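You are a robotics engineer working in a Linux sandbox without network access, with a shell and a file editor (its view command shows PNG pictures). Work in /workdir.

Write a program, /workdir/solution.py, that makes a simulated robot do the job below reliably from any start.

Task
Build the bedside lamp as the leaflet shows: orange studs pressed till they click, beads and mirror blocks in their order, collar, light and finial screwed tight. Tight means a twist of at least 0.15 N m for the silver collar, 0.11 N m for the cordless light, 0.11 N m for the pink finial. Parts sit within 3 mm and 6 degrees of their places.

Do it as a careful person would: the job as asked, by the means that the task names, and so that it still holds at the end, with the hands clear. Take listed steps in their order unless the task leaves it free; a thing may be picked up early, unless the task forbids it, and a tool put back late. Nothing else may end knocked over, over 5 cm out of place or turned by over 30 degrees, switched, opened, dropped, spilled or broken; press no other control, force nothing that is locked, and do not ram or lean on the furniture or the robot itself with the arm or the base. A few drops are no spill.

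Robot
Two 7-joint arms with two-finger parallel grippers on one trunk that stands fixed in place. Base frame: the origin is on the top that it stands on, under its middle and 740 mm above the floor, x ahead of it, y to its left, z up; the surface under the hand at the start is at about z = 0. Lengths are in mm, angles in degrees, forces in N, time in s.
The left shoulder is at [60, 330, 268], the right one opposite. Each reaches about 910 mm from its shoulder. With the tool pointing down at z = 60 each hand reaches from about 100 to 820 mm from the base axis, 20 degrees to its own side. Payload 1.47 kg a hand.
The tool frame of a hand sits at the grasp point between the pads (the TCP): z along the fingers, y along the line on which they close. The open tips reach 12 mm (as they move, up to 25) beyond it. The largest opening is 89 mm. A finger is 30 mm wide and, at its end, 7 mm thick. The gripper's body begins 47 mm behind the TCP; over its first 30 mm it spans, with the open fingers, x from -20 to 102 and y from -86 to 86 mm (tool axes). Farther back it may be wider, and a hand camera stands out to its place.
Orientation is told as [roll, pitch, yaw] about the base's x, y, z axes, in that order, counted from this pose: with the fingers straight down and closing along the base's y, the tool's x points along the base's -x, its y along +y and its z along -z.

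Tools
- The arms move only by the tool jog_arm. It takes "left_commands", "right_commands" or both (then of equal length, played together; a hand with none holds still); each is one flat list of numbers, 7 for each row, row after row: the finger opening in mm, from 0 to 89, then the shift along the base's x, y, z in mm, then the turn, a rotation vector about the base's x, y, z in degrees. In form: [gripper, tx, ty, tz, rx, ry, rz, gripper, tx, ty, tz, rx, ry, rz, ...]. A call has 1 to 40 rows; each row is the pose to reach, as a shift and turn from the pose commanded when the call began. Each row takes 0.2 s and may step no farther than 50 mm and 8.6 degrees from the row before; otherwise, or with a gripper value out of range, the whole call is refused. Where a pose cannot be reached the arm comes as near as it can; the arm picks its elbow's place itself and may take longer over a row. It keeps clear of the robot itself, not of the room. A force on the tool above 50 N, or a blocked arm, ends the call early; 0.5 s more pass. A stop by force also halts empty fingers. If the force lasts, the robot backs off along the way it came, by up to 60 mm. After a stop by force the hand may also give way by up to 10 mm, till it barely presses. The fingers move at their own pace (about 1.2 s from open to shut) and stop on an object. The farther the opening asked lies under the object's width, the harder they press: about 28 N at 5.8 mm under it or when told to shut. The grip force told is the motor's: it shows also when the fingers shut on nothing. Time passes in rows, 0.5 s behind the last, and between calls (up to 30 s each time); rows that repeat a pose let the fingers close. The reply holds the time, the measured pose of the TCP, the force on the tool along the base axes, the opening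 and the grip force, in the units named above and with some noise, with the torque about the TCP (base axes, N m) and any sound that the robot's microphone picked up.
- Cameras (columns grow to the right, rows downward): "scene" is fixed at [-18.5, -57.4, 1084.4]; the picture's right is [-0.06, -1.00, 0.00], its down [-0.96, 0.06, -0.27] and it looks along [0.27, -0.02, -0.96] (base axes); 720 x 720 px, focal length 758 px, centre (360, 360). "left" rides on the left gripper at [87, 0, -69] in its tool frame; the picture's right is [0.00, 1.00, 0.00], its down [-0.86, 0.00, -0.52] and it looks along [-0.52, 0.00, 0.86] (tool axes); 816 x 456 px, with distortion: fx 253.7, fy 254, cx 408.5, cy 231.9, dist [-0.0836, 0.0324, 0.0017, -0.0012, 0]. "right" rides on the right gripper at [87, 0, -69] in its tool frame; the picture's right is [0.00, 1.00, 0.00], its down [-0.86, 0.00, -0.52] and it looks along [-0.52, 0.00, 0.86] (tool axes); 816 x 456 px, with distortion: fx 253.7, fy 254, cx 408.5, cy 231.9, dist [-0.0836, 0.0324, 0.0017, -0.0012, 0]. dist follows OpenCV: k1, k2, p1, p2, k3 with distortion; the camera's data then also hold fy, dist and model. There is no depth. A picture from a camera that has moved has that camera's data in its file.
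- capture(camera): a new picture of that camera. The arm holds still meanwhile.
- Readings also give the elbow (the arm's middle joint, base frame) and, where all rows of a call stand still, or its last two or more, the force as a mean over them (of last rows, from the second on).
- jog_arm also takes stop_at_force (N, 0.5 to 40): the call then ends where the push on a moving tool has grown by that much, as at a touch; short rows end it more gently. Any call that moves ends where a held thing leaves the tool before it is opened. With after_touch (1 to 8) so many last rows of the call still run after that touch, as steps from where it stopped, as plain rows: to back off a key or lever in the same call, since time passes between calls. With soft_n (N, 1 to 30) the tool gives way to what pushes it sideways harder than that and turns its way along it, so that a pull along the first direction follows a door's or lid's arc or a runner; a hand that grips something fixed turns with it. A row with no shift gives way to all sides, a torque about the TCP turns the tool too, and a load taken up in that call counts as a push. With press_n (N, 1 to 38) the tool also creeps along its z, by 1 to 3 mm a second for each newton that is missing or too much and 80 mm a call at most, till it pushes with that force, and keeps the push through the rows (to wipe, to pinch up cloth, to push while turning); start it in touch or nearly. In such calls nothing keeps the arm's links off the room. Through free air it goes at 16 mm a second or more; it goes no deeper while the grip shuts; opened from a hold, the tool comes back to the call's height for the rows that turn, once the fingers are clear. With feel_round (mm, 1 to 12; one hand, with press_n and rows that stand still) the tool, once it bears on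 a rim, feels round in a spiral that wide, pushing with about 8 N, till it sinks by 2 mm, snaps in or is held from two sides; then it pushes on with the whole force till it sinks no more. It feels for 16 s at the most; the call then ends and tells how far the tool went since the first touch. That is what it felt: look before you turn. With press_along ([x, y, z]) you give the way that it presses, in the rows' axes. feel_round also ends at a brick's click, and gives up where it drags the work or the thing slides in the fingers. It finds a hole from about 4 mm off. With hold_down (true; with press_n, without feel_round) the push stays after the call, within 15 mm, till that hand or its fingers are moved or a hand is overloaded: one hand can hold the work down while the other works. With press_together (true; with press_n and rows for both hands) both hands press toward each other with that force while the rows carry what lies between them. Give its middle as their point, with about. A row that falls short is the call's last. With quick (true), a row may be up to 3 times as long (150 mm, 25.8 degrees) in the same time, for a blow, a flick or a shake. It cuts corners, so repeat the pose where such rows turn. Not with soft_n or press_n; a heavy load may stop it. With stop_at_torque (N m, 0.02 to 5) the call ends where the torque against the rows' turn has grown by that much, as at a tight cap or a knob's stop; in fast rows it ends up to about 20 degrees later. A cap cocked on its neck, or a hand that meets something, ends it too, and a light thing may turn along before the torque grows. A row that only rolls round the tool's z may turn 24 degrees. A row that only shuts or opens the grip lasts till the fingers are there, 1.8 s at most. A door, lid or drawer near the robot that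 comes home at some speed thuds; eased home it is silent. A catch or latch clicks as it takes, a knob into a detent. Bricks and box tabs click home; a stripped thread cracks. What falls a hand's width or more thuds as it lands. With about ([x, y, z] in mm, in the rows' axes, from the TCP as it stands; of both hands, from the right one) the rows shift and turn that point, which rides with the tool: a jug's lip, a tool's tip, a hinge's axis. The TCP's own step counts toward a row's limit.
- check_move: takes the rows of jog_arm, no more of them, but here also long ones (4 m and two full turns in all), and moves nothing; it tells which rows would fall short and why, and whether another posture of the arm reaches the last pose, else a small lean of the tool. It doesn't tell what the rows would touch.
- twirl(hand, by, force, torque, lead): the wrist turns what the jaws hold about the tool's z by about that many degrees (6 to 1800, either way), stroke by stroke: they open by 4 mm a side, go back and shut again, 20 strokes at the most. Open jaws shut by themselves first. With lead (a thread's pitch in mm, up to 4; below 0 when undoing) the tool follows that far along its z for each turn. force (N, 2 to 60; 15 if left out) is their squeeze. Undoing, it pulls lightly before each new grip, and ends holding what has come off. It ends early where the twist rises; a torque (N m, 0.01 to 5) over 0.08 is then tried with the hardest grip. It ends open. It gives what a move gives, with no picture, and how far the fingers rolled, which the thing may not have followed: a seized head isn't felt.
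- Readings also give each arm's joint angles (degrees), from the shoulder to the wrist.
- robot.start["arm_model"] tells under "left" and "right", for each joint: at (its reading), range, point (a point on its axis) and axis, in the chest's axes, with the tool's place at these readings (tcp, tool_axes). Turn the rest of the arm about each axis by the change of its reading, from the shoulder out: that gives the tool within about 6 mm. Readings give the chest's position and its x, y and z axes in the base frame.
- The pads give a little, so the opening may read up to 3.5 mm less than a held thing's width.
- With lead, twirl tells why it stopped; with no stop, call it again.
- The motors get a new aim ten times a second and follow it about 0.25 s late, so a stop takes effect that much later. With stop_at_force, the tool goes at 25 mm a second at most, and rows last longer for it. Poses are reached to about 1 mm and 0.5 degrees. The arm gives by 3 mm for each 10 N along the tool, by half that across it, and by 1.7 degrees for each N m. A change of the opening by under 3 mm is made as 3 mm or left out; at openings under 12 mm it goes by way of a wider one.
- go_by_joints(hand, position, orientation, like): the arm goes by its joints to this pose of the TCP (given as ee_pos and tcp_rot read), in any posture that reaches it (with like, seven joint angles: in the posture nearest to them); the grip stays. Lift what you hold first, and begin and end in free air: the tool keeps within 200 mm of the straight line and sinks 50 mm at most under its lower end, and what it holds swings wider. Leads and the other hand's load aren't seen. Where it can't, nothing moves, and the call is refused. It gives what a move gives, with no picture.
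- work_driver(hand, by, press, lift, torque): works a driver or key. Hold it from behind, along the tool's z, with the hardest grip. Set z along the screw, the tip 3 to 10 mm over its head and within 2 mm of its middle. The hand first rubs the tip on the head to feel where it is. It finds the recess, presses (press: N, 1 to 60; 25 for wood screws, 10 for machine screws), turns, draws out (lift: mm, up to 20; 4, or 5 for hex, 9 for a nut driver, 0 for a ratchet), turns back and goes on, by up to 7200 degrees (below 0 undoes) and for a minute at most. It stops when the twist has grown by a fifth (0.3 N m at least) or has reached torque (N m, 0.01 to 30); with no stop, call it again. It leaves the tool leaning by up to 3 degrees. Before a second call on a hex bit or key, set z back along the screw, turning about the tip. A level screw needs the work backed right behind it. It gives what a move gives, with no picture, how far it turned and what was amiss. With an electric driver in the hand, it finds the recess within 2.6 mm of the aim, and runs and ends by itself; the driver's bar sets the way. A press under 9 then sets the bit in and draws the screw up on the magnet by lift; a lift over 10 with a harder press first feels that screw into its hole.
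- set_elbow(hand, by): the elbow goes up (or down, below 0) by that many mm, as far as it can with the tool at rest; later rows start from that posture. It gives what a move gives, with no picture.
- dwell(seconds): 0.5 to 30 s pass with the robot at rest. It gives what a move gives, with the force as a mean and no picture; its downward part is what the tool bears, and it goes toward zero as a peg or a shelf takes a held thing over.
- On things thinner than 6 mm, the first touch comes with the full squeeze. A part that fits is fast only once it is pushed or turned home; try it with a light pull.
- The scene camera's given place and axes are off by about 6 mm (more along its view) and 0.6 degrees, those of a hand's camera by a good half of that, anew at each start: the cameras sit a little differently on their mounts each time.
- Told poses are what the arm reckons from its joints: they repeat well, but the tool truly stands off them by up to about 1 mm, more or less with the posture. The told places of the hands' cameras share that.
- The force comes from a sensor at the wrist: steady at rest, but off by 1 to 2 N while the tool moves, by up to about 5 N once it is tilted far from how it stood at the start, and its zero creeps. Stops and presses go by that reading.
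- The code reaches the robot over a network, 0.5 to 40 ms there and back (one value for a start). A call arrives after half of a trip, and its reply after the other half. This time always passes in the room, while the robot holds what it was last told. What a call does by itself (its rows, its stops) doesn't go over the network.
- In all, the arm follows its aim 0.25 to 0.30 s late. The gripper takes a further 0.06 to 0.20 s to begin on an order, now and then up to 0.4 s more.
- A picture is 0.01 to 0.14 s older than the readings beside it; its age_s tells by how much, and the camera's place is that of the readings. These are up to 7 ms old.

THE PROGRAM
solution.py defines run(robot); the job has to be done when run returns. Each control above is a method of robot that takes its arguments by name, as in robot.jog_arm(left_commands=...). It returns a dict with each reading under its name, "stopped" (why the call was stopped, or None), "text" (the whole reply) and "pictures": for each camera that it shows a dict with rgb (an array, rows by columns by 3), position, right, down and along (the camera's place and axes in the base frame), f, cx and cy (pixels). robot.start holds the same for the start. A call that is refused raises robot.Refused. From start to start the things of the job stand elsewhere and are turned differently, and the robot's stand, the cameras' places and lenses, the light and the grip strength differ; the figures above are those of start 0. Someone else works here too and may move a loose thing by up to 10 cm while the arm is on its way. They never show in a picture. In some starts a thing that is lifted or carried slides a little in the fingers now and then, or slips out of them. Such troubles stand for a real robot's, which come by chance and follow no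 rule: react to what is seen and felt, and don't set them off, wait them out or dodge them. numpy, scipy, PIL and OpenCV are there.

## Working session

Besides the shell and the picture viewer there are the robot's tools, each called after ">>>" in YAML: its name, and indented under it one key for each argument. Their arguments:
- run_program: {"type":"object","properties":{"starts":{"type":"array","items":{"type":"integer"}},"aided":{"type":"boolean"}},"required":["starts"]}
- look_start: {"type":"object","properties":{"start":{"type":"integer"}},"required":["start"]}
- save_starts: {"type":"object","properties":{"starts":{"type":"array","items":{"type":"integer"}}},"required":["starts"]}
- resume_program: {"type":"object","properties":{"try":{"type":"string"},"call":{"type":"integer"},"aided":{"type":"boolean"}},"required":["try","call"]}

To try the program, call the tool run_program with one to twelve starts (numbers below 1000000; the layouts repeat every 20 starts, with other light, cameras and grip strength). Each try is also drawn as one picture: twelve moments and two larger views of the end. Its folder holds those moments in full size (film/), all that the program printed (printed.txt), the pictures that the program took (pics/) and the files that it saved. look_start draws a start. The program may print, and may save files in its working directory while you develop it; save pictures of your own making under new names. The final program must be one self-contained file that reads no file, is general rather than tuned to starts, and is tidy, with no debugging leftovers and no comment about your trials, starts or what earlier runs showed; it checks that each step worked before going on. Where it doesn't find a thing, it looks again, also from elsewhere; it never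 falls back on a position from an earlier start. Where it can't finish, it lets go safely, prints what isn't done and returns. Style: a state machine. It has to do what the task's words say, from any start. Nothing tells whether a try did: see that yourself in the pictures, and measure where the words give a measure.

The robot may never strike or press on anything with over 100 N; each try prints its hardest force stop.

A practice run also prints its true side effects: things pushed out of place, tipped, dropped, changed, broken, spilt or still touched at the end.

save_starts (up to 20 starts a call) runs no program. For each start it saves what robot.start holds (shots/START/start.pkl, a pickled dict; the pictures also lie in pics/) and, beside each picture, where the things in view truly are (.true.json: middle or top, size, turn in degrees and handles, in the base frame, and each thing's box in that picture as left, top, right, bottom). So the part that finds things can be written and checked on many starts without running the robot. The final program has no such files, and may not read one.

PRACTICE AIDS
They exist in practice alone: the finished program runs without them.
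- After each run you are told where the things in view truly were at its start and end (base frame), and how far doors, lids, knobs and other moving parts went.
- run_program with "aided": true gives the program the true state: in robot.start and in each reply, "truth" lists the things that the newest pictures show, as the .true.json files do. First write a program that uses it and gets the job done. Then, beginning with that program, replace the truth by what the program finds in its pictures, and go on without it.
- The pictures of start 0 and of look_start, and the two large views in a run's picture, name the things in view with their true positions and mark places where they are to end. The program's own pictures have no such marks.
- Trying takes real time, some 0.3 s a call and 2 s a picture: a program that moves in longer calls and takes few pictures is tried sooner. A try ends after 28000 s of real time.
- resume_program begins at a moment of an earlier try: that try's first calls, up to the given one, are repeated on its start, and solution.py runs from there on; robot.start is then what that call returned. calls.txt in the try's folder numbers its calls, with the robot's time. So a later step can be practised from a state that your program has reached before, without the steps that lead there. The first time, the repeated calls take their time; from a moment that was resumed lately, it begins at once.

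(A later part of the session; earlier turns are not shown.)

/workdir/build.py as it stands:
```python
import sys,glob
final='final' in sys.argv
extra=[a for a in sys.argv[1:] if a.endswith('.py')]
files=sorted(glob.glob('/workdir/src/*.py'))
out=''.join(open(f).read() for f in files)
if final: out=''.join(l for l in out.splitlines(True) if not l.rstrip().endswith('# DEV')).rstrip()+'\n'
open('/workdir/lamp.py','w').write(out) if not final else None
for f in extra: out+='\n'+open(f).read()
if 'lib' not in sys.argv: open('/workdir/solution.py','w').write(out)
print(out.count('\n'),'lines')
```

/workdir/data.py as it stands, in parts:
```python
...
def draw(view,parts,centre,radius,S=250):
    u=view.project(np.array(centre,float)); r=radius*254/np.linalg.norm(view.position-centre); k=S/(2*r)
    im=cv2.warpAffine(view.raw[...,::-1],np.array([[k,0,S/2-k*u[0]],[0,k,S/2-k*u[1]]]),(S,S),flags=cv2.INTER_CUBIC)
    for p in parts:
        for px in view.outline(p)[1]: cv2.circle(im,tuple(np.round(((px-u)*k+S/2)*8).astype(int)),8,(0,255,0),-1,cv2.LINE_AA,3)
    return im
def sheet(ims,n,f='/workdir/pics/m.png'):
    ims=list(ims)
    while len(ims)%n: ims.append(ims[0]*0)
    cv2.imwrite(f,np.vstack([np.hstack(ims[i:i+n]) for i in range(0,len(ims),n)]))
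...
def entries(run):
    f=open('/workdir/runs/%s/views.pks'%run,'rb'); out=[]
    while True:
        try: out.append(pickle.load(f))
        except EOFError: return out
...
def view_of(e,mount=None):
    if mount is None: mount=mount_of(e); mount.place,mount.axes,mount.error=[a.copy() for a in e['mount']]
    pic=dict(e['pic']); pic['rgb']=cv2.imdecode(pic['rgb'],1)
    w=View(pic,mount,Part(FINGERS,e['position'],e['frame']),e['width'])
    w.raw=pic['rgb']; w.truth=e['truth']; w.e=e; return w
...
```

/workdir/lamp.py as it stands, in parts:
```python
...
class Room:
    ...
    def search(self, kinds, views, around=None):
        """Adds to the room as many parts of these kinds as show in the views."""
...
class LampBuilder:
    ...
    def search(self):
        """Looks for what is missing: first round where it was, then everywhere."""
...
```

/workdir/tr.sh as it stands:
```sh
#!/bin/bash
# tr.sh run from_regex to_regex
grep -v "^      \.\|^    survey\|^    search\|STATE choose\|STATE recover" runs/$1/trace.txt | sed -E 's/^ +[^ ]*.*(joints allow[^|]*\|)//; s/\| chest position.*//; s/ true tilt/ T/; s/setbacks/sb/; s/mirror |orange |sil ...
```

```bash
cd /workdir && awk '/check #77/,/check #88/' runs/018_start45/trace.txt | cut -c1-190
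```

```text
    check #77 mirror block [322.2  42.7  45.1] tilt 0 yaw 92 score 0.61 high 0.1 askew -2.5 err [-0.8 -0.3  0.1] true tilt 0 yaw -89.0 [45.0, 73.0]
STATE take_hold 5 sb 1 t 1855 588
      . l go_by  [333.6  43.3 236.5] [   0  -40 -175] F [1 0 0] w 42.0 [ 35  11  -4 105  23  98  32]   
      . l jog_a  [332.3  43.9 123. ] [   0  -40 -175] F [1 1 1] w 42.0    
      . l jog_a {'stop_at_force': 10} [333.4  43.7  78. ] [   0  -40 -175] F [1 1 0] w 42.0    
      . l jog_a  [333.4  43.4  78.1] [   0  -40 -175] F [1 0 1] w 28.1    
STATE let_go 5 sb 1 t 1887 601
      . l jog_a  [333.4  43.4  78. ] [   0  -40 -175] F [1 1 0] w 42.0    
STATE check 5 sb 1 t 1893 603
      . l jog_a  [333.   43.8 236.6] [   0  -40 -175] F [1 1 0] w 42.0    
    lamp #78 lamp base [321.9  41.9  10. ] tilt 0 yaw 4 score 0.47 [-0.3 -0.8  0. ] err [-0.1 -0.1  0.5] true tilt 0 yaw -175.0 [10.0, 177.0]
    check #78 mirror block [321.9  41.9  46.3] tilt 0 yaw 90 score 0.37 high 1.3 askew -4.2 err [-0.1 -1.1  1.3] true tilt 0 yaw -84.0 [45.0, 73.0]
STATE choose 6 sb 0 t 1897 604
STATE examine 6 sb 0 t 1897 604
      . l go_by  [329.  397.7 236.2] [   0  -20 -160] F [0 0 0] w 42.0 [-15 -21   0 134   2  86   4]   
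      . l jog_a  [295.8 385.1 138.4] [   0  -20 -160] F [1 0 0] w 88.8    
      . l jog_a  [329.1 397.2 236.9] [   0  -20 -160] F [0 0 0] w 88.8    
      . l go_by  [294.2 300.9 236. ] [  0 -20 120] F [0 1 0] w 88.8 [ 13 -36   6 146 -10  84 -40]   
      . l jog_a  [271.  340.5 110.8] [  0 -20 120] F [1 1 0] w 88.8    
    examine #80 pink bead [254.  369.5  10. ] tilt 0 yaw 0 score 0.71 [(0, 174), (90, 6), (90, 1), (90, 0)] err [-0.   0.5 -0.5] true tilt 0 yaw 57.0 [10.0, 23.0]
STATE pick 6 sb 0 t 1917 612
      . l jog_a  [294.1 301.1 236.2] [  0 -20 120] F [1 1 0] w 88.8    
      . l go_by  [258.5 370.8 234.8] [   0  -10 -165] F [0 1 0] w 88.8 [-12 -47   0 152   0  85   3]   
      . l jog_a  [257.4 370.2  83.4] [   0  -10 -165] F [1 0 0] w 45.6    
   grip [ 0.  -0.  22.6] [-0.2  0.  -1. ] opening 45.5 cost 15.0
    hover #81 pink bead [253.7 369.7  10. ] tilt 0 yaw 0 score 0.58 [-0.3  0.2  0. ] err [-0.3  0.7 -0.5] true tilt 0 yaw 57.0 [10.0, 23.0]
      . l jog_a {'stop_at_force': 10} [257.  370.4  39.3] [   0  -10 -165] F [1 0 0] w 45.6    
      . l jog_a  [257.  370.4  39.3] [   0  -10 -165] F [1 0 1] w 32.8    
      . l jog_a  [256.7 370.6 235.9] [   0  -10 -165] F [0 1 0] w 32.8    
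STATE set_down 6 sb 0 t 1950 626
      . l go_by  [386.  208.5 236.6] [  0 -10 150] F [0 0 0] w 32.8 [ 21 -16   0 130  -1  75  -8]   
      . l jog_a  [386.9 206.9  64.2] [  0 -10 150] F [1 0 0] w 32.8    
    in hand #82 pink bead score 0.58 -> 0.66 seen [-0.4  0.1] true [ 0.1 -0.4  0.4] tilt (0, 0)
      . l jog_a {'stop_at_force': 4} [387.4 207.4  39.2] [  0 -10 150] F [0 0 1] w 32.8  row 10 (left hand): the force on the tool changed by as much as was asked; the commanded pose now lie
      . l jog_a  [387.3 207.4  39.1] [  0 -10 150] F [0 0 0] w 45.6    
   set down [384. 209.  16.] tilt 0
      . l jog_a  [386.5 208.1 234.5] [  0 -10 150] F [1 0 0] w 45.6    
STATE choose 6 sb 0 t 1999 643
STATE examine 6 sb 0 t 1999 643
      . l go_by  [385.  208.7 232.7] [  0   0 160] F [0 0 0] w 45.6 [ 20 -24   0 140   0  64   1]   
      . l jog_a  [383.8 209.3 145.4] [  0   0 160] F [0 0 0] w 88.8    
      . l jog_a  [383.7 209.6 233.2] [  0   0 160] F [0 0 0] w 88.8    
      . l go_by  [398.9 288.2 235.6] [   0  -20 -100] F [1 0 0] w 88.8 [ -1 -22  -4 138  19  70  68]   
      . l jog_a  [389.9 242.2 110.4] [   0  -20 -100] F [0 0 0] w 88.8    
    examine #84 pink bead [384.3 209.1  10. ] tilt 0 yaw 0 score 0.66 [(0, 159), (34, 28), (34, 28), (90, -18), (90, -22)] err [ 0.3  0.1 -0.5] true tilt 0 yaw 12.0 [10.0, 23.0]
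STATE pick 6 sb 0 t 2018 651
      . l jog_a  [397.5 287.4 236.6] [   0  -20 -100] F [0 0 0] w 88.8    
      . l go_by  [384.4 208.7 232.2] [  0   0 165] F [0 0 0] w 88.8 [ 19 -24   1 140   1  64   5]   
      . l jog_a  [384.7 209.8  81.2] [  0   0 165] F [1 0 0] w 45.6    
   grip [ 0.   0.  20.1] [ 0.  0. -1.] opening 45.5 cost 1.3
    hover #85 pink bead [384.2 209.7  10. ] tilt 0 yaw 0 score 0.53 [-0.2  0.5  0. ] err [ 0.2  0.7 -0.5] true tilt 0 yaw 12.0 [10.0, 23.0]
      . l jog_a {'stop_at_force': 10} [384.  209.7  37. ] [  0   0 165] F [1 0 0] w 45.6    
      . l jog_a  [383.9 209.7  37. ] [  0   0 165] F [1 0 0] w 31.2    
    in hand #86 pink bead score 0.53 -> 0.68 seen [-0.2 -0.1] true [-0.3 -0.3 -0.5] tilt (0, 0)
      . l jog_a  [383.7 209.6 234. ] [  0   0 165] F [0 0 0] w 31.2    
STATE carry 6 sb 0 t 2055 665
      . l go_by  [321.3  41.7 234.6] [  0   0 104] F [1 0 0] w 31.2 [ 48 -16  -1 132   0  63 -28]   
    in hand #87 pink bead score 0.68 -> 0.64 seen [0. 0.] true [ 0.7 -0.4  0.1] tilt (0, 0)
    lamp #87 lamp base [322.6  42.1  10. ] tilt 0 yaw 4 score 0.46 [ 0.7  0.2 -0. ] err [0.6 0.1 0.5] true tilt 0 yaw -175.0 [10.0, 177.0]
      . l jog_a {'stop_at_force': 8} [322.6  42.8 211.6] [  0   0 104] F [1 0 0] w 31.2    
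STATE slide_on 6 sb 0 t 2067 669
      . l jog_a {'stop_at_force': 4} [323.4  42.4 203.2] [  0   0 104] F [0 0 0] w 30.8  row 6 (left hand): the force on the tool changed by as much as was asked; the commanded pose now lies
      . l jog_a {'press_n': 8, 'feel_round': 4} [322.3  42.3 130.4] [ -1   1 104] F [0 1 1] w 30.4  row 5 (left hand): it sank and bears again, or is held from two sides; the commanded pose 
    left 30.4 lowest 32.0
STATE let_go 6 sb 0 t 2101 677
      . l jog_a  [322.3  42.3 130.4] [ -1   1 104] F [0 0 0] w 45.6    
STATE check 6 sb 0 t 2110 678
      . l jog_a  [322.   42.7 232.3] [ -1   1 104] F [0 0 0] w 45.6    
    lamp #88 lamp base [322.7  42.7  10. ] tilt 0 yaw 4 score 0.46 [0.1 0.6 0. ] err [0.7 0.7 0.5] true tilt 0 yaw -175.0 [10.0, 177.0]
    check #88 pink bead [322.7  42.7  75.3] tilt 0 yaw 4 score 0.39 high 2.3 askew -0.1 err [0.7 0.7 1.8] true tilt 0 yaw -57.0 [73.0, 86.0]
```

```bash
cd /workdir && grep -h "check #.*mirror block" runs/018_start*/trace.txt runs/019_start*/trace.txt | sed -E 's/mirror block \[[^]]*\]//; s/err \[[^]]*\]//' | awk '{print}' | cut -c1-120 | head -100 | python3 -c "
import sys,re
for l in sys.stdin:
    m=re.search(r'yaw (-?\d+) score ([\d.-]+) high ([\d.-]+) askew ([\d.-]+).*yaw ([\d.-]+) \[([\d.]+)',l)
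    if m: print('z%3d sc %.2f askew %5.1f err %5.1f'%(float(m[6]),float(m[2]),float(m[4]),(float(m[1])-float(m[5])+45)%90-45),end=' | ')
"; cat data.py
```

```text
z 45 sc 0.50 askew  -8.4 err  -1.0 | z 45 sc 0.41 askew  -1.4 err  -2.0 | z 86 sc 0.54 askew  -3.8 err   1.0 | z 86 sc 0.60 askew   1.4 err   1.0 | z127 sc 0.48 askew  -0.9 err  -1.0 | z 45 sc 0.61 askew  -1.7 err  -2.0 | z 45 sc 0.53 askew  -0.7 err  -1.0 | z 86 sc 0.62 askew  -1.7 err   0.0 | z 86 sc 0.42 askew  -0.2 err  -2.0 | z127 sc 0.58 askew   0.3 err   0.0 | z 45 sc 0.48 askew   0.0 err   0.0 | z 45 sc 0.43 askew   0.8 err  -1.0 | z 86 sc 0.46 askew  -5.2 err  -7.0 | z 86 sc 0.46 askew   2.0 err   1.0 | z127 sc 0.44 askew   0.5 err  -1.0 | z 45 sc 0.61 askew  -2.5 err   1.0 | z 45 sc 0.37 askew  -4.2 err  -6.0 | z 86 sc 0.59 askew   2.2 err   1.0 | z 86 sc 0.44 askew   1.7 err   1.0 | z127 sc 0.53 askew   0.3 err   0.0 | z 45 sc 0.44 askew   5.4 err   1.0 | z 45 sc 0.65 askew  -0.1 err   0.0 | z 86 sc 0.52 askew  -8.1 err  -7.0 | z 86 sc 0.56 askew   1.3 err   2.0 | z127 sc 0.50 askew   2.9 err   3.0 | z 45 sc 0.62 askew  11.3 err   1.0 | z 45 sc 0.50 askew  -0.4 err  -2.0 | z 86 sc 0.37 askew   0.6 err  -3.0 | z 86 sc 0.56 askew   1.5 err   0.0 | z127 sc 0.54 askew  -1.5 err  -1.0 | z 45 sc 0.47 askew   7.5 err   0.0 | z 45 sc 0.61 askew   0.5 err   0.0 | z 86 sc 0.55 askew   1.8 err   1.0 | z 86 sc 0.52 askew   1.1 err   1.0 | z127 sc 0.47 askew   1.1 err   0.0 | z 45 sc 0.36 askew   1.0 err   0.0 | z 45 sc 0.50 askew  -1.0 err  -1.0 | z 86 sc 0.54 askew   3.2 err   3.0 | z 86 sc 0.29 askew   8.6 err   8.0 | z127 sc 0.51 askew  -0.7 err   0.0 | z 45 sc 0.56 askew  -8.3 err   1.0 | z 45 sc 0.54 askew   3.6 err   3.0 | z 86 sc 0.59 askew  -0.7 err  -1.0 | z 86 sc 0.51 askew   2.6 err   2.0 | z127 sc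 0.53 askew   0.3 err   0.0 | z 45 sc 0.61 askew  -2.0 err   0.0 | z 45 sc 0.54 askew   0.6 err   1.0 | z 86 sc 0.53 askew  -4.0 err  -1.0 | z 86 sc 0.46 askew   1.0 err   0.0 | z127 sc 0.48 askew   1.0 err   1.0 | z 45 sc 0.48 askew  -1.0 err  -2.0 | z 45 sc 0.40 askew  -6.1 err  -6.0 | z 86 sc 0.58 askew   4.1 err   2.0 | z 86 sc 0.66 askew  -0.7 err  -1.0 | z127 sc 0.56 askew  -0.3 err   0.0 | z 45 sc 0.51 askew -13.5 err  -1.0 | z 45 sc 0.40 askew   0.6 err   0.0 | z 86 sc 0.59 askew  -0.2 err   1.0 | z 86 sc 0.45 askew   3.2 err   3.0 | z127 sc 0.61 askew  -0.9 err  -1.0 | z 45 sc 0.44 askew   0.6 err  -1.0 | z 86 sc 0.51 askew   0.6 err   1.0 | z127 sc 0.55 askew  -0.8 err  -1.0 | z 45 sc 0.57 askew  41.5 err  -1.0 | z 86 sc 0.61 askew   0.4 err   0.0 | z127 sc 0.56 askew  -0.9 err  -2.0 | z 45 sc 0.43 askew  -1.1 err  -1.0 | z 86 sc 0.47 askew   3.4 err   1.0 | z127 sc 0.39 askew  -2.0 err  -3.0 | z 45 sc 0.57 askew  -0.6 err   0.0 | z 45 sc 0.19 askew   3.5 err   3.0 | z 45 sc 0.15 askew   1.3 err   1.0 | z 45 sc 0.13 askew   9.2 err   9.0 | z 45 sc 0.17 askew  10.9 err  10.0 | z 45 sc 0.12 askew   7.9 err   7.0 | z 45 sc 0.13 askew  12.1 err  11.0 | z 86 sc 0.65 askew   0.7 err   0.0 | z 86 sc 0.17 askew  -5.6 err  -6.0 | z 86 sc 0.16 askew -23.7 err -24.0 | z 86 sc 0.14 askew -15.9 err -17.0 | z 45 sc 0.54 askew -11.5 err   1.0 | z 86 sc 0.52 askew  -6.5 err  -3.0 | z127 sc 0.43 askew   0.6 err   1.0 | z 45 sc 0.64 askew  -4.1 err  -1.0 | z 86 sc 0.59 askew   2.2 err   1.0 | z127 sc 0.52 askew  -1.5 err  -2.0 | z 45 sc 0.61 askew   6.6 err   1.0 | z 86 sc 0.50 askew  -8.6 err  -1.0 | z127 sc 0.58 askew  -2.2 err  -2.0 | z 45 sc 0.52 askew   9.2 err   0.0 | z 86 sc 0.63 askew -31.6 err   1.0 | z127 sc 0.58 askew  -0.9 err  -1.0 | z 45 sc 0.63 askew  14.7 err   0.0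 | z 86 sc 0.37 askew  -7.9 err  -2.0 | z127 sc 0.46 askew   2.2 err   1.0 | z 45 sc 0.59 askew  -1.3 err  -3.0 | z 86 sc 0.53 askew   1.7 err   2.0 | z127 sc 0.58 askew   0.1 err   0.0 | z 45 sc 0.55 askew   3.8 err   0.0 | z 86 sc 0.48 askew   0.5 err  -1.0 | import pickle,cv2,numpy as np,glob
import lamp; from lamp import *
BASE=LAMPS[0]
KINDS={"lamp base":BASE,'orange gem stud':STUD,'black bead':BLACK_BEAD,'pink bead':PINK_BEAD,'blue bead':BLUE_BEAD,'mirror block':BLOCK,'silver collar':COLLAR,'cordless light':LIGHT,'lamp shade':SHADE,'pink finial':FINIAL}
RUNS={int(f.split('start')[1].split('/')[0]):f for f in sorted(glob.glob('/workdir/runs/01[34]*/views.pkl'))}
def load(s,tags=('survey','calib','close'),cal=False):
    mounts={'left':Mount(),'right':Mount()}; out=[]
    if cal:
        for k,e in pickle.load(open('/workdir/dev/mounts.pkl','rb'))[s].items(): mounts[k].error=e.copy()
    for v in pickle.load(open(RUNS.get(s,s),'rb')):
        if not v['tag'].startswith(tags): continue
        pic=dict(v['pic']); pic['rgb']=cv2.imdecode(pic['rgb'],1)
        w=View(pic,mounts[v['side']],Part(FINGERS,v['position'],v['frame']),v['width'])
        w.tag=v['tag']; w.truth=v['truth']; w.side=v['side']; w.raw=pic['rgb']; w.hand=(v['position'],v['frame']); out.append(w)
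    return out,mounts
def truths(views):
    T=[]
    for v in views:
        for t in v.truth:
            if t['name'] in KINDS and not any(u['name']==t['name'] and (np.linalg.norm(np.subtract(u['centre'],t['centre']))<15 or t['name']=='cordless light') for u in T): T.append(t)
    return T
def part_of(t):
    k=KINDS[t['name']]; c=np.array(t['centre'],float); return Part(k,np.array([c[0],c[1],t['foot_top_z'][0]]),upright_frame(UP,t['yaw']))
def draw(view,parts,centre,radius,S=250):
    u=view.project(np.array(centre,float)); r=radius*254/np.linalg.norm(view.position-centre); k=S/(2*r)
    im=cv2.warpAffine(view.raw[...,::-1],np.array([[k,0,S/2-k*u[0]],[0,k,S/2-k*u[1]]]),(S,S),flags=cv2.INTER_CUBIC)
    for p in parts:
        for px in view.outline(p)[1]: cv2.circle(im,tuple(np.round(((px-u)*k+S/2)*8).astype(int)),8,(0,255,0),-1,cv2.LINE_AA,3)
    return im
def sheet(ims,n,f='/workdir/pics/m.png'):
    ims=list(ims)
    while len(ims)%n: ims.append(ims[0]*0)
    cv2.imwrite(f,np.vstack([np.hstack(ims[i:i+n]) for i in range(0,len(ims),n)]))
def agreement(p,vs): return rate(p,vs).score
BYNAME={k.name:k for k in KINDS.values()}
def entries(run):
    f=open('/workdir/runs/%s/views.pks'%run,'rb'); out=[]
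    while True:
        try: out.append(pickle.load(f))
        except EOFError: return out
def mount_of(e): return Mount(e['pic'],e['position'],e['frame'])
def view_of(e,mount=None):
    if mount is None: mount=mount_of(e); mount.place,mount.axes,mount.error=[a.copy() for a in e['mount']]
    pic=dict(e['pic']); pic['rgb']=cv2.imdecode(pic['rgb'],1)
    w=View(pic,mount,Part(FINGERS,e['position'],e['frame']),e['width'])
    w.raw=pic['rgb']; w.truth=e['truth']; w.e=e; return w
def posed(t): return Part(BYNAME[t[0]],t[1].copy(),t[2].copy())
```

```bash
cd /workdir && export OMP_NUM_THREADS=1 OPENBLAS_NUM_THREADS=1; python3 build.py lib >/dev/null; cat > dev/t1.py <<'EOF'
import sys; sys.path.insert(0,'/workdir')
from data import *
E=entries('018_start45')
for n in range(76,96):
    e=E[n]
    print(n,e['tag'],[(t['name'][:6],t['yaw'],t['tilt'],t['centre'][2]) for t in e['truth'] if np.hypot(t['centre'][0]-322,t['centre'][1]-42)<5])
ims=[]
for n in (77,78,87,88):
    v=view_of(E[n]); ims.append(draw(v,[],np.array([322,42,60.]),60,350))
sheet(ims,4)
EOF
python3 dev/t1.py; git -C /workdir status 2>/dev/null | head -1
```

```text
76 carry [('lamp b', -175.0, 0, 93.0), ('black ', 120.0, 0, 39.0), ('mirror', -85.0, 0, 221.0)]
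77 check [('lamp b', -175.0, 0, 93.0), ('black ', 121.0, 0, 39.0), ('mirror', -89.0, 0, 59.0)]
78 check [('lamp b', -175.0, 0, 93.0), ('black ', 121.0, 0, 39.0), ('mirror', -84.0, 0, 59.0)]
79 look_from [('lamp b', -175.0, 0, 93.0), ('black ', 121.0, 0, 39.0), ('mirror', -84.0, 0, 59.0)]
80 look_from [('lamp b', -175.0, 0, 93.0), ('black ', 121.0, 0, 39.0), ('mirror', -84.0, 0, 59.0)]
81 pick [('lamp b', -175.0, 0, 93.0), ('black ', 121.0, 0, 39.0), ('mirror', -84.0, 0, 59.0)]
82 set_down [('lamp b', -175.0, 0, 93.0), ('black ', 121.0, 0, 39.0), ('mirror', -84.0, 0, 59.0)]
83 look_from [('lamp b', -175.0, 0, 93.0), ('black ', 121.0, 0, 39.0), ('mirror', -84.0, 0, 59.0)]
84 look_from [('lamp b', -175.0, 0, 93.0), ('black ', 121.0, 0, 39.0), ('mirror', -84.0, 0, 59.0)]
85 pick [('lamp b', -175.0, 0, 93.0), ('black ', 121.0, 0, 39.0), ('mirror', -84.0, 0, 59.0)]
86 pick [('lamp b', -175.0, 0, 93.0), ('black ', 121.0, 0, 39.0), ('mirror', -84.0, 0, 59.0)]
87 carry [('lamp b', -175.0, 0, 93.0), ('black ', 121.0, 0, 39.0), ('pink b', -49.0, 0, 214.0), ('mirror', -84.0, 0, 59.0)]
88 check [('lamp b', -175.0, 0, 93.0), ('black ', 122.0, 0, 39.0), ('pink b', -57.0, 0, 80.0), ('mirror', -138.0, 0, 59.0)]
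89 look_from [('lamp b', -175.0, 0, 93.0), ('black ', 122.0, 0, 39.0), ('pink b', -57.0, 0, 80.0), ('mirror', -138.0, 0, 59.0)]
90 look_from [('lamp b', -175.0, 0, 93.0), ('black ', 122.0, 0, 39.0), ('pink b', -57.0, 0, 80.0), ('mirror', -138.0, 0, 59.0)]
91 pick [('lamp b', -175.0, 0, 93.0), ('black ', 122.0, 0, 39.0), ('pink b', -57.0, 0, 80.0), ('mirror', -138.0, 0, 59.0)]
92 pick [('lamp b', -175.0, 0, 93.0), ('black ', 122.0, 0, 39.0), ('pink b', -57.0, 0, 80.0), ('mirror', -138.0, 0, 59.0)]
93 carry [('lamp b', -175.0, 0, 93.0), ('black ', 122.0, 0, 39.0), ('mirror', 94.0, 0, 220.0), ('pink b', -57.0, 0, 80.0), ('mirror', -138.0, 0, 59.0)]
94 check [('lamp b', -175.0, 0, 93.0), ('black ', 122.0, 0, 38.0), ('mirror', 95.0, 0, 100.0), ('pink b', -57.0, 0, 79.0), ('mirror', -138.0, 0, 59.0)]
95 check [('lamp b', -175.0, 0, 93.0), ('black ', 122.0, 0, 38.0), ('mirror', 95.0, 0, 100.0), ('pink b', -58.0, 0, 79.0), ('mirror', -138.0, 0, 59.0)]
```

View /workdir/pics/m.png

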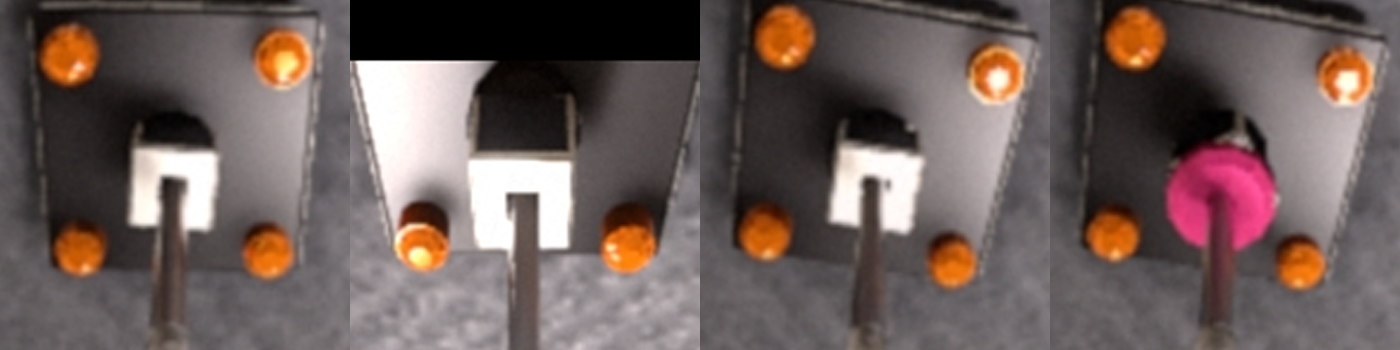

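```bash
cd /workdir && ./tr.sh 019_start72 165 | awk '/STATE (examine|pick) 10/{p=1} p' | head -120 | grep -v "^STATE examine\|^STATE let_go"
```

```text
    examine #96 black bead [269.5 -87.1  10. ] tilt 0 yaw 0 score 0.68 [(0, 171), (90, 0), (90, 0), (90, -1)] err [-0.5  0.9 -0.5] T 0 yaw 161.0 [10.0, 23.0]
STATE pick 10 sb 0 t 2368 733
   grip [ 0.   0.  20.1] [ 0.  0. -1.] opening 45.5 cost 1.4
    hover #97 black bead [269.7 -87.4  10. ] tilt 0 yaw 0 score 0.69 [ 0.2 -0.3  0. ] err [-0.3  0.6 -0.5] T 0 yaw 161.0 [10.0, 23.0]
    in hand #98 black bead score 0.69 -> 0.47 seen [0.5 0. ] true [ 0.5  0.  -0.5] tilt (0, 0)
STATE carry 10 sb 0 t 2403 746
    in hand #99 black bead score 0.47 -> 0.55 seen [-0.4  0.1] true [-0.1  0.5 -0.4] tilt (0, 0)
    lamp #99 [440.5 135.2  10. ] tilt 0 yaw 10 score 0.55 [-0.1  0.   0. ] 1 err [0.5 0.2 0.5] T 0 yaw 10.0 [10.0, 177.0]
STATE slide_on 10 sb 0 t 2417 750
    left -0.2 lowest 0.0
STATE check 10 sb 0 t 2440 756
    lamp #100 [440.6 135.4  10. ] tilt 0 yaw 10 score 0.56 [0.1 0.2 0. ] 1 err [0.6 0.4 0.5] T 0 yaw 10.0 [10.0, 177.0]
    check #100 black bead [440.6 135.4 154.5] tilt 0 yaw 9 score 0.52 high -0.5 askew -0.5 err [0.6 0.4 0. ] T 0 yaw 170.0 [155.0, 168.0]
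STATE square 11 sb 0 t 2443 757
    square 0 29.3 [-15.7   0.   27.5]
SETBACK a block stands far askew
    lamp #101 [440.4 135.1  10. ] tilt 0 yaw 9 score 0.64 [-0.1 -0.3  0. ] 1 err [0.4 0.1 0.5] T 0 yaw 10.0 [10.0, 177.0]
STATE square 11 sb 1 t 2487 768
    square 45 33.6 [-15.7   0.   22.5]
    lamp #102 [439.9 135.6  10. ] tilt 0 yaw 10 score 0.57 [-0.6  0.5  0. ] 1 err [-0.1  0.6  0.5] T 0 yaw 10.0 [10.0, 177.0]
STATE square 11 sb 1 t 2539 786
    square 30 29.6 [-15.7   0.   22.5]
    lamp #103 [439.9 135.6  10. ] tilt 0 yaw 10 score 0.59 [0. 0. 0.] 1 err [-0.1  0.6  0.5] T 0 yaw 10.0 [10.0, 177.0]
STATE square 11 sb 1 t 2574 797
    square 15 29.3 [-15.7   0.   22.5]
    lamp #104 [439.4 136.3  10. ] tilt 0 yaw 9 score 0.52 [-0.5  0.7  0. ] 1 err [-0.6  1.3  0.5] T 0 yaw 10.0 [10.0, 177.0]
STATE square 11 sb 1 t 2615 809
    square 0 30.7 [-15.7  -0.   27.5]
    lamp #105 [439.3 135.6  10. ] tilt 0 yaw 10 score 0.58 [-0.  -0.8  0. ] 1 err [-0.7  0.6  0.5] T 0 yaw 10.0 [10.0, 177.0]
STATE square 11 sb 1 t 2655 820
    square 0 28.7 [-15.7   0.   22.5]
    lamp #106 [440.5 135.6  10. ] tilt 0 yaw 9 score 0.60 [1.1 0.  0. ] 1 err [0.5 0.6 0.5] T 0 yaw 10.0 [10.0, 177.0]
STATE square 11 sb 1 t 2695 832
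    square 0 0.0 [-18.8   0.   19.7]
SETBACK the lamp is not where it was
STATE search 11 sb 2 t 2751 845
STATE square 11 sb 2 t 2785 859
    square 0 31.6 [-18.8   0.   19.7]
SETBACK a block stands far askew
    lamp #110 [439.8 135.6  10. ] tilt 0 yaw 9 score 0.56 [-0.5  0.1  0. ] 1 err [-0.2  0.6  0.5] T 0 yaw 10.0 [10.0, 177.0]
STATE square 11 sb 3 t 2826 870
    square 45 30.7 [-15.7   0.   22.5]
    lamp #111 [439.7 135.1  10. ] tilt 0 yaw 10 score 0.57 [-0.1 -0.5  0. ] 1 err [-0.3  0.1  0.5] T 0 yaw 10.0 [10.0, 177.0]
STATE square 11 sb 3 t 2865 882
    square 30 33.6 [-18.8   0.   19.7]
    lamp #112 [439.4 135.5  10. ] tilt 0 yaw 10 score 0.57 [-0.3  0.4  0. ] 1 err [-0.6  0.5  0.5] T 0 yaw 10.0 [10.0, 177.0]
STATE square 11 sb 3 t 2903 891
    square 15 0.0 [-18.8   0.   19.7]
SETBACK the lamp is not where it was
STATE search 11 sb 4 t 2961 904
STATE square 11 sb 4 t 2998 921
    square 15 33.6 [-18.8   0.   19.7]
    lamp #116 [440.5 135.5  10. ] tilt 0 yaw 9 score 0.48 [ 1.4 -0.   0. ] 1 err [ 0.5 -0.5  0.5] T 0 yaw 10.0 [10.0, 177.0]
STATE square 11 sb 4 t 3034 932
    square 0 0.0 [-15.7  -0.   22.5]
SETBACK the lamp is not where it was
STATE search 11 sb 5 t 3086 945
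STATE square 11 sb 5 t 3118 957
    square 0 33.6 [-15.7   0.   22.5]
    lamp #120 [439.3 136.   10. ] tilt 0 yaw 10 score 0.55 [-0.6  0.3  0. ] 1 err [-0.7 -0.   0.5] T 0 yaw 10.0 [10.0, 177.0]
    examine #122 collar [ 392.6 -208.8   10. ] tilt 0 yaw 0 score 0.45 [(0, 88), (147, 26), (147, 25), (27, 18), (144, 17)] err [-0.4  1.2  0. ] T 0 yaw 90.0 [10.0, 
STATE pick 11 sb 5 t 3191 984
   grip [ 0.   0.  19.8] [ 0.  0. -1.] opening 41.5 cost 1.4
    hover #123 collar [ 392.9 -209.9   10. ] tilt 0 yaw 0 score 0.47 [ 0.4 -1.1  0. ] err [-0.1  0.1  0. ] T 0 yaw 90.0 [10.0, 34.0]
    in hand #124 collar score 0.47 -> 0.37 seen [ 0.1 -0.4] true [ 0.5 -0.5 -0. ] tilt (0, 0)
STATE carry 11 sb 5 t 3228 997
    in hand #125 collar score 0.37 -> 0.37 seen [-0.4  0.6] true [-0.7  0.7 -0.1] tilt (1, 0)
    lamp #125 [440.1 135.5  10. ] tilt 0 yaw 10 score 0.56 [ 0.8 -0.5  0. ] 1 err [ 0.1 -0.5  0.5] T 0 yaw 10.0 [10.0, 177.0]
STATE start_thread 11 sb 5 t 3249 1002
    left 3.4
STATE screw 11 sb 5 t 3277 1006
    rolled 720.0 6
    rolled 381.0 5
STATE check 11 sb 5 t 3898 1097
    lamp #126 [441.7 135.9  10. ] tilt 0 yaw 10 score 0.52 [1.6 0.4 0. ] 1 err [ 1.7 -0.1  0.5] T 0 yaw 10.0 [10.0, 177.0]
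    check #126 collar [441.7 135.9 167.5] tilt 0 yaw 10 score 0.31 high -0.5 askew -0.1 err [ 1.7 -0.1 -0.5] T 0 yaw 115.0 [168.0, 192.0]
    examine #128 light [ 364.5 -273.    30.9] tilt 90 yaw 148 score 0.56 [(90, 282), (90, 204), (90, 9), (0, -74)] err [ 0.4  0.2 -0.1] T 90 yaw 0.0 [10.0, 52.0]
    examine #129 light [ 364.3 -272.9   30.9] tilt 90 yaw 148 score 0.50 [(90, 355), (90, 221), (90, -85), (0, -137)] err [ 0.2  0.3 -0.1] T 90 yaw 0.0 [10.0, 52.0]
STATE pick 12 sb 0 t 3942 1117
   grip [-0.   0.   8.9] [ 0.9  0.  -0.3] opening 53.5 cost 9.1
    hover #130 light [ 363.9 -273.7   30.9] tilt 90 yaw 148 score 0.48 [-0.4 -0.8  0. ] err [-0.2 -0.4 -0.1] T 90 yaw 0.0 [10.0, 52.0]
STATE set_down 12 sb 0 t 3978 1130
    in hand #131 light score 0.48 -> 0.54 seen [ 0.1 -0. ] true [0.4 0.3 0.2] tilt (1, 0)
   set down [ 441. -202.   37.] tilt 0
    examine #133 light [ 440.  -202.2   10. ] tilt 0 yaw 1 score 0.52 [(0, 274), (90, -40), (90, -78), (90, -83)] err [-0.  -0.2 -0.5] T 0 yaw 94.0 [10.0, 83.0]
STATE pick 12 sb 0 t 4074 1165
   grip [ 0.   0.  13.9] [ 0.  0. -1.] opening 53.5 cost 1.3
    hover #134 light [ 440.8 -202.2   10. ] tilt 0 yaw 1 score 0.48 [0.8 0.  0. ] err [ 0.8 -0.2 -0.5] T 0 yaw 94.0 [10.0, 83.0]
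    in hand #135 light score 0.48 -> 0.42 seen [-0.2  0.3] true [-0.7 -0.4 -0.5] tilt (0, 0)
STATE carry 12 sb 0 t 4110 1179
    in hand #136 light score 0.42 -> 0.40 seen [-0.1 -0.2] true [-0.9 -0.4 -0.3] tilt (0, 0)
    lamp #136 [439.9 135.6  10. ] tilt 0 yaw 10 score 0.54 [-1.7 -0.3  0. ] 1 err [-0.1 -0.4  0.5] T 0 yaw 10.0 [10.0, 177.0]
STATE start_thread 12 sb 0 t 4129 1184
    left 4.0
STATE screw 12 sb 0 t 4142 1187
    rolled 720.0 6
    rolled 343.0 5
STATE check 12 sb 0 t 4642 1280
    lamp #137 [441.3 135.7  10. ] tilt 0 yaw 8 score 0.42 [1.3 0.1 0. ] 1 err [ 2.3 -0.3  0.5] T 0 yaw 6.0 [10.0, 177.0]
    check #137 light [441.3 135.7 184.6] tilt 0 yaw 8 score 0.21 high 0.0 askew 0.1 err [ 2.3 -0.3  0.1] T 0 yaw 130.0 [185.0, 258.0]
    check #138 light [441.3 135.7 186.1] tilt 0 yaw 8 score 0.25 high 1.5 askew -0.3 err [ 2.3 -0.3  1.6] T 0 yaw 130.0 [185.0, 258.0]
    check #139 light [441.3 135.7 183.1] tilt 0 yaw 7 score 0.22 high -1.5 askew -0.5 err [ 2.3 -0.3 -1.4] T 0 yaw 130.0 [185.0, 258.0]
SETBACK the light does not show in its place
STATE search 12 sb 1 t 4669 1294
    found #142 light [530.3  88.2  20.9] tilt 89 yaw -179 score 0.28 err [  54.8  -47.8 -200.1] T 0 yaw 130.0 [185.0, 258.0]
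    examine #144 light [526.6  91.2  20.9] tilt 90 yaw -5 score 0.20 [(90, -43), (0, -44), (90, -51), (0, -53), (90, -56)] err [  53.4  -32.  -200.1] T 0 yaw 130.0 [
SETBACK the light is not where it was
STATE check 12 sb 2 t 4757 1330
    lamp #145 [441.1 136.1  10. ] tilt 0 yaw 6 score 0.45 [-0.1  0.5  0. ] 1 err [2.1 0.1 0.5] T 0 yaw 6.0 [10.0, 177.0]
    check #145 light [441.1 136.1 186.8] tilt 0 yaw 7 score 0.31 high 2.2 askew 0.4 err [2.1 0.1 2.3] T 0 yaw 130.0 [185.0, 258.0]
    examine #147 lamp shade [ 435.6 -457.3   10. ] tilt 0 yaw 73 score 0.75 [(0, 1069), (0, 829), (0, 822)] err [ 0.6  0.7 -0. ] T 0 yaw -16.0 [10.0, 92.0]
STATE pick 13 sb 0 t 4800 1344
   grip [ 0.   0.  20.4] [ 0.  0. -1.] opening 38.0 cost 1.0
```

```bash
cd /workdir && export OMP_NUM_THREADS=1 OPENBLAS_NUM_THREADS=1; cat > dev/t1.py <<'EOF'
import sys; sys.path.insert(0,'/workdir')
from data import *
E=entries('019_start72')
last=None
for n,e in enumerate(E):
    cur=sorted(tuple(np.round(t['centre']).astype(int).tolist()) for t in e['truth'] if t['name']=='black bead')
    if n>94 and cur!=last: print(n,e['tag'],e['built'],cur); last=cur
EOF
python3 dev/t1.py; awk '/square 0 28.7/,/STATE search/' runs/019_start72/trace.txt | cut -c1-200 | head -20;  ./tr.sh 019_start72 165 | awk '/STATE pick 13/{p=1} p' | grep -v "^STATE examine\|^STATE let_go"
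```

```text
95 look_from 10 [(270, -88, 17), (440, 136, 38)]
98 pick 10 [(270, -87, 17), (440, 136, 38)]
99 carry 10 [(440, 136, 38), (441, 135, 214)]
100 check 10 [(440, 135, 161), (440, 136, 38)]
105 square 11 [(440, 136, 38), (441, 135, 161)]
106 square 11 [(327, 93, 17), (440, 136, 38)]
107 look_from 11 [(327, 93, 17), (440, 135, 38)]
113 look_from 11 [(327, 93, 17), (440, 136, 38)]
126 check 11 [(327, 93, 17), (439, 136, 38)]
    square 0 28.7 [-15.7   0.   22.5]
      . l jog_a  [444.1 108.9 108.2] [  0 -40 101] F [0 0 0] w 41.5   thud 
      . l jog_a  [458.4  28.6 237.1] [  0 -40 101] F [0 0 0] w 41.5    
    lamp #106 lamp base [440.5 135.6  10. ] tilt 0 yaw 9 score 0.60 [1.1 0.  0. ] 1 err [0.5 0.6 0.5] true tilt 0 yaw 10.0 [10.0, 177.0]
STATE choose 11 sb 1 t 2695 832
STATE square 11 sb 1 t 2695 832
      . l go_by  [504.9 146.8 236.6] [   0  -30 -170] F [0 0 0] w 41.5 [ 16  25   0  82  13 100  25]   
      . l jog_a  [484.5 143.9 190.4] [   0  -30 -170] F [0 0 0] w 41.5    
      . l jog_a {'stop_at_force': 10} [466.  139.6 148.7] [   0  -30 -170] F [0 0 0] w 41.5    
      . l jog_a  [470.8 141.1 151.6] [   0  -30 -170] F [7 1 3] w 0.0    
    square 0 0.0 [-18.8   0.   19.7]
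      . l jog_a  [470.8 140.8 151.3] [   0  -30 -169] F [0 0 0] w 42.0    
      . l jog_a  [503.7 146.5 233.5] [   0  -30 -170] F [0 0 0] w 42.0    
SETBACK the lamp is not where it was
STATE recover 11 sb 2 t 2748 843
      . l jog_a  [503.7 146.5 233.5] [   0  -30 -170] F [0 0 0] w 42.0    
      . l jog_a  [505.4 147.1 236.7] [   0  -30 -170] F [0 0 0] w 42.0    
STATE choose 11 sb 2 t 2751 845
STATE search 11 sb 2 t 2751 845
STATE pick 13 sb 0 t 4800 1344
   grip [ 0.   0.  20.4] [ 0.  0. -1.] opening 38.0 cost 1.0
    hover #148 lamp shade [ 435.1 -457.3   10. ] tilt 0 yaw 73 score 0.79 [-0.4  0.   0. ] err [ 0.1  0.7 -0. ] T 0 yaw -16.0 [10.0, 92.0]
    in hand #149 lamp shade score 0.79 -> 0.73 seen [-0.2 -0. ] true [ 1.   0.3 -0. ] tilt (0, 0)
SETBACK the lamp shade slipped out of the fingers
STATE search 13 sb 1 t 4838 1357
    found #152 lamp shade [ 434.3 -450.2   10. ] tilt 0 yaw 73 score 0.64 err [ 0.3  0.8 -0. ] T 0 yaw -17.0 [10.0, 92.0]
    examine #154 lamp shade [ 434.1 -450.1   10. ] tilt 0 yaw 73 score 0.78 [(0, 1108), (0, 875), (0, 860)] err [ 0.1  0.9 -0. ] T 0 yaw -17.0 [10.0, 92.0]
STATE pick 13 sb 1 t 4914 1386
   grip [ 0.   0.  20.4] [ 0.  0. -1.] opening 38.0 cost 1.1
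    hover #155 lamp shade [ 433.9 -450.2   10. ] tilt 0 yaw 73 score 0.81 [-0.3 -0.1  0. ] err [-0.1  0.8 -0. ] T 0 yaw -17.0 [10.0, 92.0]
    in hand #156 lamp shade score 0.81 -> 0.72 seen [-0.4  0. ] true [ 0.1 -0.3 -0. ] tilt (0, 0)
STATE carry 13 sb 1 t 4956 1401
    in hand #157 lamp shade score 0.72 -> 0.63 seen [ 0.1 -0.4] true [ 0.1  0.8 -0.7] tilt (0, 0)
    lamp #157 light [439.6 137.2 184.6] tilt 0 yaw 6 score 0.55 [-1.5  1.   0. ] 1 err [0.6 1.2 0.1] T 0 yaw 130.0 [185.0, 258.0]
    in hand #158 lamp shade score 0.72 -> 0.65 seen [ 0.1 -0.3] true [ 0.   0.6 -0.1] tilt (0, 0)
    lamp #158 light [439.9 136.7 184.6] tilt 0 yaw 6 score 0.47 [ 0.3 -0.5  0. ] 1 err [0.9 0.7 0.1] T 0 yaw 130.0 [185.0, 258.0]
STATE slide_on 13 sb 1 t 4992 1410
    left 0.2 lowest 0.0
STATE check 13 sb 1 t 5057 1419
    lamp #159 light [440.  136.5 184.6] tilt 0 yaw 7 score 0.42 [ 0.1 -0.1  0. ] 1 err [-0.   0.5  0.1] T 0 yaw 130.0 [185.0, 258.0]
    check #159 lamp shade [440.  136.5 168.4] tilt 0 yaw 7 score 0.53 high -0.2 askew 0.7 err [-0.   1.5 -0.6] T 0 yaw 37.0 [169.0, 251.0]
    examine #161 pink finial [318.7  -4.5  10. ] tilt 0 yaw 0 score 0.67 [(0, 89), (90, 24), (90, 23), (90, 18), (180, 10)] err [-0.3  0.5  0. ] T 0 yaw 139.0 [10.0,
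STATE pick 14 sb 0 t 5091 1432
   grip [ 0.   0.  19.9] [ 0.  0. -1.] opening 37.0 cost 1.1
    hover #162 pink finial [319.2  -4.8  10. ] tilt 0 yaw 0 score 0.66 [ 0.6 -0.3  0. ] err [0.2 0.2 0. ] T 0 yaw 139.0 [10.0, 32.0]
    in hand #163 pink finial score 0.66 -> 0.57 seen [-0.3  0. ] true [-0.2 -0.7  0. ] tilt (0, 0)
STATE carry 14 sb 0 t 5136 1448
    in hand #164 pink finial score 0.57 -> 0.57 seen [0.1 0.3] true [ 0.   0.  -0.1] tilt (0, 0)
    lamp #164 lamp shade [439.5 135.8 168.6] tilt 0 yaw 6 score 0.66 [-0.5 -0.7  0. ] 1 err [-0.5  0.8 -0.4] T 0 yaw 37.0 [169.0, 251.0]
STATE start_thread 14 sb 0 t 5151 1451
    left 6.1
STATE screw 14 sb 0 t 5175 1454
    rolled 720.0 6
    rolled 720.0 6
    rolled 500.0 4
    rolled 0.0 0
    rolled 0.0 0
SETBACK the pink finial may not be tight yet
STATE check 14 sb 1 t 6285 1609
    lamp #165 lamp shade [439.4 136.2 168.6] tilt 0 yaw 6 score 0.57 [-0.1  0.4  0. ] 1 err [-0.6  0.2 -0.4] T 0 yaw 37.0 [169.0, 251.0]
    check #165 pink finial [439.4 136.2 250.4] tilt 0 yaw 6 score 0.52 high -0.2 askew -0.1 err [-0.6  0.2 -0.6] T 0 yaw -50.0 [251.0, 273.0]
STATE take_hold 14 sb 1 t 6288 1610
STATE screw 14 sb 1 t 6325 1619
    rolled 215.0 4
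STATE check 14 sb 1 t 6557 1645
    lamp #166 lamp shade [439.  136.2 168.6] tilt 0 yaw 7 score 0.65 [-0.4 -0.1  0. ] 1 err [-1.   0.2 -0.4] T 0 yaw 38.0 [169.0, 251.0]
    check #166 pink finial [439.  136.2 251.1] tilt 0 yaw 6 score 0.56 high 0.5 askew -0.1 err [-1.   0.2  0.1] T 0 yaw 82.0 [251.0, 272.0]
STATE finish 15 sb 0 t 6560 1646
```

```bash
cd /workdir && awk '/STATE start_thread 14/,/STATE finish/' runs/019_start72/trace.txt | cut -c1-300; grep -h "twirl" runs/01[89]_*/trace.txt | sed -E 's/.*w [0-9.]+ //' | cut -c1-140 | sort | uniq -c; grep -n "twirl" runs/019_start72/calls.txt | tail -7 | cut -c1-400
```

```text
STATE start_thread 14 sb 0 t 5151 1451
      . r jog_a {'stop_at_force': 5} [439.8 136.6 286.3] [   0    0 -148] F [-1  0  0] w 24.1  row 12 (right hand): the force on the tool changed by as much as was asked; the commanded pose now lies on the row's li  
    left 6.1
STATE screw 14 sb 0 t 5175 1454
      . r twirl {'by': 720, 'force': 25, 'torque': 0.16, 'lead': 1.0} [438.8 136.2 287.1] [  -1    0 -148] F [-1  0  0] w 36.0    
    rolled 720.0 6
      . r twirl {'by': 720, 'force': 25, 'torque': 0.16, 'lead': 1.0} [439.  136.2 288.5] [  -1    0 -148] F [-1  0  0] w 36.5    
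    rolled 720.0 6
      . r twirl {'by': 720, 'force': 25, 'torque': 0.16, 'lead': 1.0} [439.6 136.8 296.6] [   0    1 -109] F [0 0 0] w 0.0  the grip shut on nothing  
    rolled 500.0 4
      . r twirl {'by': 720, 'force': 25, 'torque': 0.16, 'lead': 1.0} [439.6 136.8 296.6] [   0    1 -109] F [-1  0  0] w 0.0  the jaws are shut, and hold nothing  
    rolled 0.0 0
      . r twirl {'by': 720, 'force': 25, 'torque': 0.16, 'lead': 1.0} [439.6 136.8 296.6] [   0    1 -109] F [-1  0  0] w 0.0  the jaws are shut, and hold nothing  
    rolled 0.0 0
SETBACK the pink finial may not be tight yet
      . r jog_a  [439.6 136.8 296.4] [   0    1 -109] F [-1 -1 -1] w 36.8    
STATE check 14 sb 1 t 6285 1609
      . r jog_a  [439.4 137.1 328.2] [   0    1 -109] F [-1  0  0] w 36.8    
    lamp #165 lamp shade [439.4 136.2 168.6] tilt 0 yaw 6 score 0.57 [-0.1  0.4  0. ] 1 err [-0.6  0.2 -0.4] true tilt 0 yaw 37.0 [169.0, 251.0]
    check #165 pink finial [439.4 136.2 250.4] tilt 0 yaw 6 score 0.52 high -0.2 askew -0.1 err [-0.6  0.2 -0.6] true tilt 0 yaw -50.0 [251.0, 273.0]
STATE take_hold 14 sb 1 t 6288 1610
      . r go_by  [439.8 136.7 327.7] [  0   0 180] F [-1 -1 -1] w 36.8 [50 28  2 63  0 89 51]   
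      . r jog_a  [439.4 136.2 330.9] [  0   0 180] F [-1  0 -1] w 36.8    
      . r jog_a {'stop_at_force': 10} [439.  136.2 285.4] [  0   0 180] F [-1 -1  0] w 36.8    
      . r jog_a  [439.  136.3 285.6] [  0   0 180] F [-1  0  0] w 24.1    
STATE screw 14 sb 1 t 6325 1619
      . r twirl {'by': 720, 'force': 25, 'torque': 0.16, 'lead': 1.0} [439.9 136.3 286.3] [   0    0 -168] F [-1 -1 -1] w 36.0  the twist at the wrist rose to the torque asked for  
    rolled 215.0 4
      . r jog_a  [439.9 136.3 286.4] [   0    0 -168] F [-1 -1 -1] w 36.0    
STATE check 14 sb 1 t 6557 1645
      . r jog_a  [439.7 136.2 327.6] [   0    0 -168] F [-1 -1  0] w 36.0    
    lamp #166 lamp shade [439.  136.2 168.6] tilt 0 yaw 7 score 0.65 [-0.4 -0.1  0. ] 1 err [-1.   0.2 -0.4] true tilt 0 yaw 38.0 [169.0, 251.0]
    check #166 pink finial [439.  136.2 251.1] tilt 0 yaw 6 score 0.56 high 0.5 askew -0.1 err [-1.   0.2  0.1] true tilt 0 yaw 82.0 [251.0, 272.0]
STATE choose 15 sb 0 t 6560 1646
STATE finish 15 sb 0 t 6560 1646
     92    
      1  the grip shut on nothing  
      2  the jaws are shut, and hold nothing  
     67  the twist at the wrist rose to the torque asked for  
739:739 1279.4 s twirl
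871:871 1506.1 s twirl
872:872 1559.7 s twirl
873:873 1603.2 s twirl
874:874 1605.3 s twirl
875:875 1607.3 s twirl
884:884 1644.7 s twirl
```

```bash
cd /workdir && for f in runs/019_start*/trace.txt; do echo -n "${f:14:2}: "; awk '/STATE start_thread/{printf " | "} /STATE screw/{printf "%s ", z} /^      \./{match($0,/\[[ 0-9.-]+\]/); s=substr($0,RSTART+1,RLENGTH-2); n=split(s,a," "); z=a[3]; if($3=="twirl") printf "%s ", z}' $f; echo; done
```

```text
60:  | 200.6 197.9 196.3  | 242.9 240.5 239.1  | 286.1 284.5 282.3 280.1 
61:  | 200. 196.8 196.  | 246.4 244.5 243.1  | 286.9 285.3 281.7 278.7 
62:  | 199.6 198. 196.8  | 242.3 240. 238.7  | 286.6 285.1 282.6 279.4 
63: 
64:  | 198.8 196.8 195.6  | 242.2 240.8 239.6  | 285.5 284.7 283.1 279.5 
65:  | 199.2 197.5 195.3  | 243.1 240.5 240.  | 287. 285.4 283.8 281.6 
67:  | 200.2 197.4 195.5  | 242.5 239.8 239.1  | 286.4 284.3 282.7 279.8 279.7 
68:  |  | 202. 199.4 198.  | 242.4 240.6 239.6  | 286.4 284.8 282.1 281.1 
72:  | 198.8 199.8 200.2  | 242.6 243.6 243.7  | 286.3 287.1 288.5 296.6 296.6 296.6 285.6 286.3 
74:  | 199.7 196.7 195.5  | 242.8 240.7 240.  | 286.3 283.6 281.9 279.3 
75:  | 199.7 196.9 195.6  | 248.6 246.4 246.1  | 285.9 283.6 281.8 279.4 279.2 
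77:  | 199.2 196.2 195.3  | 241.6 239.3 238.4  | 285.4 283.3 281.6 278.9 
```

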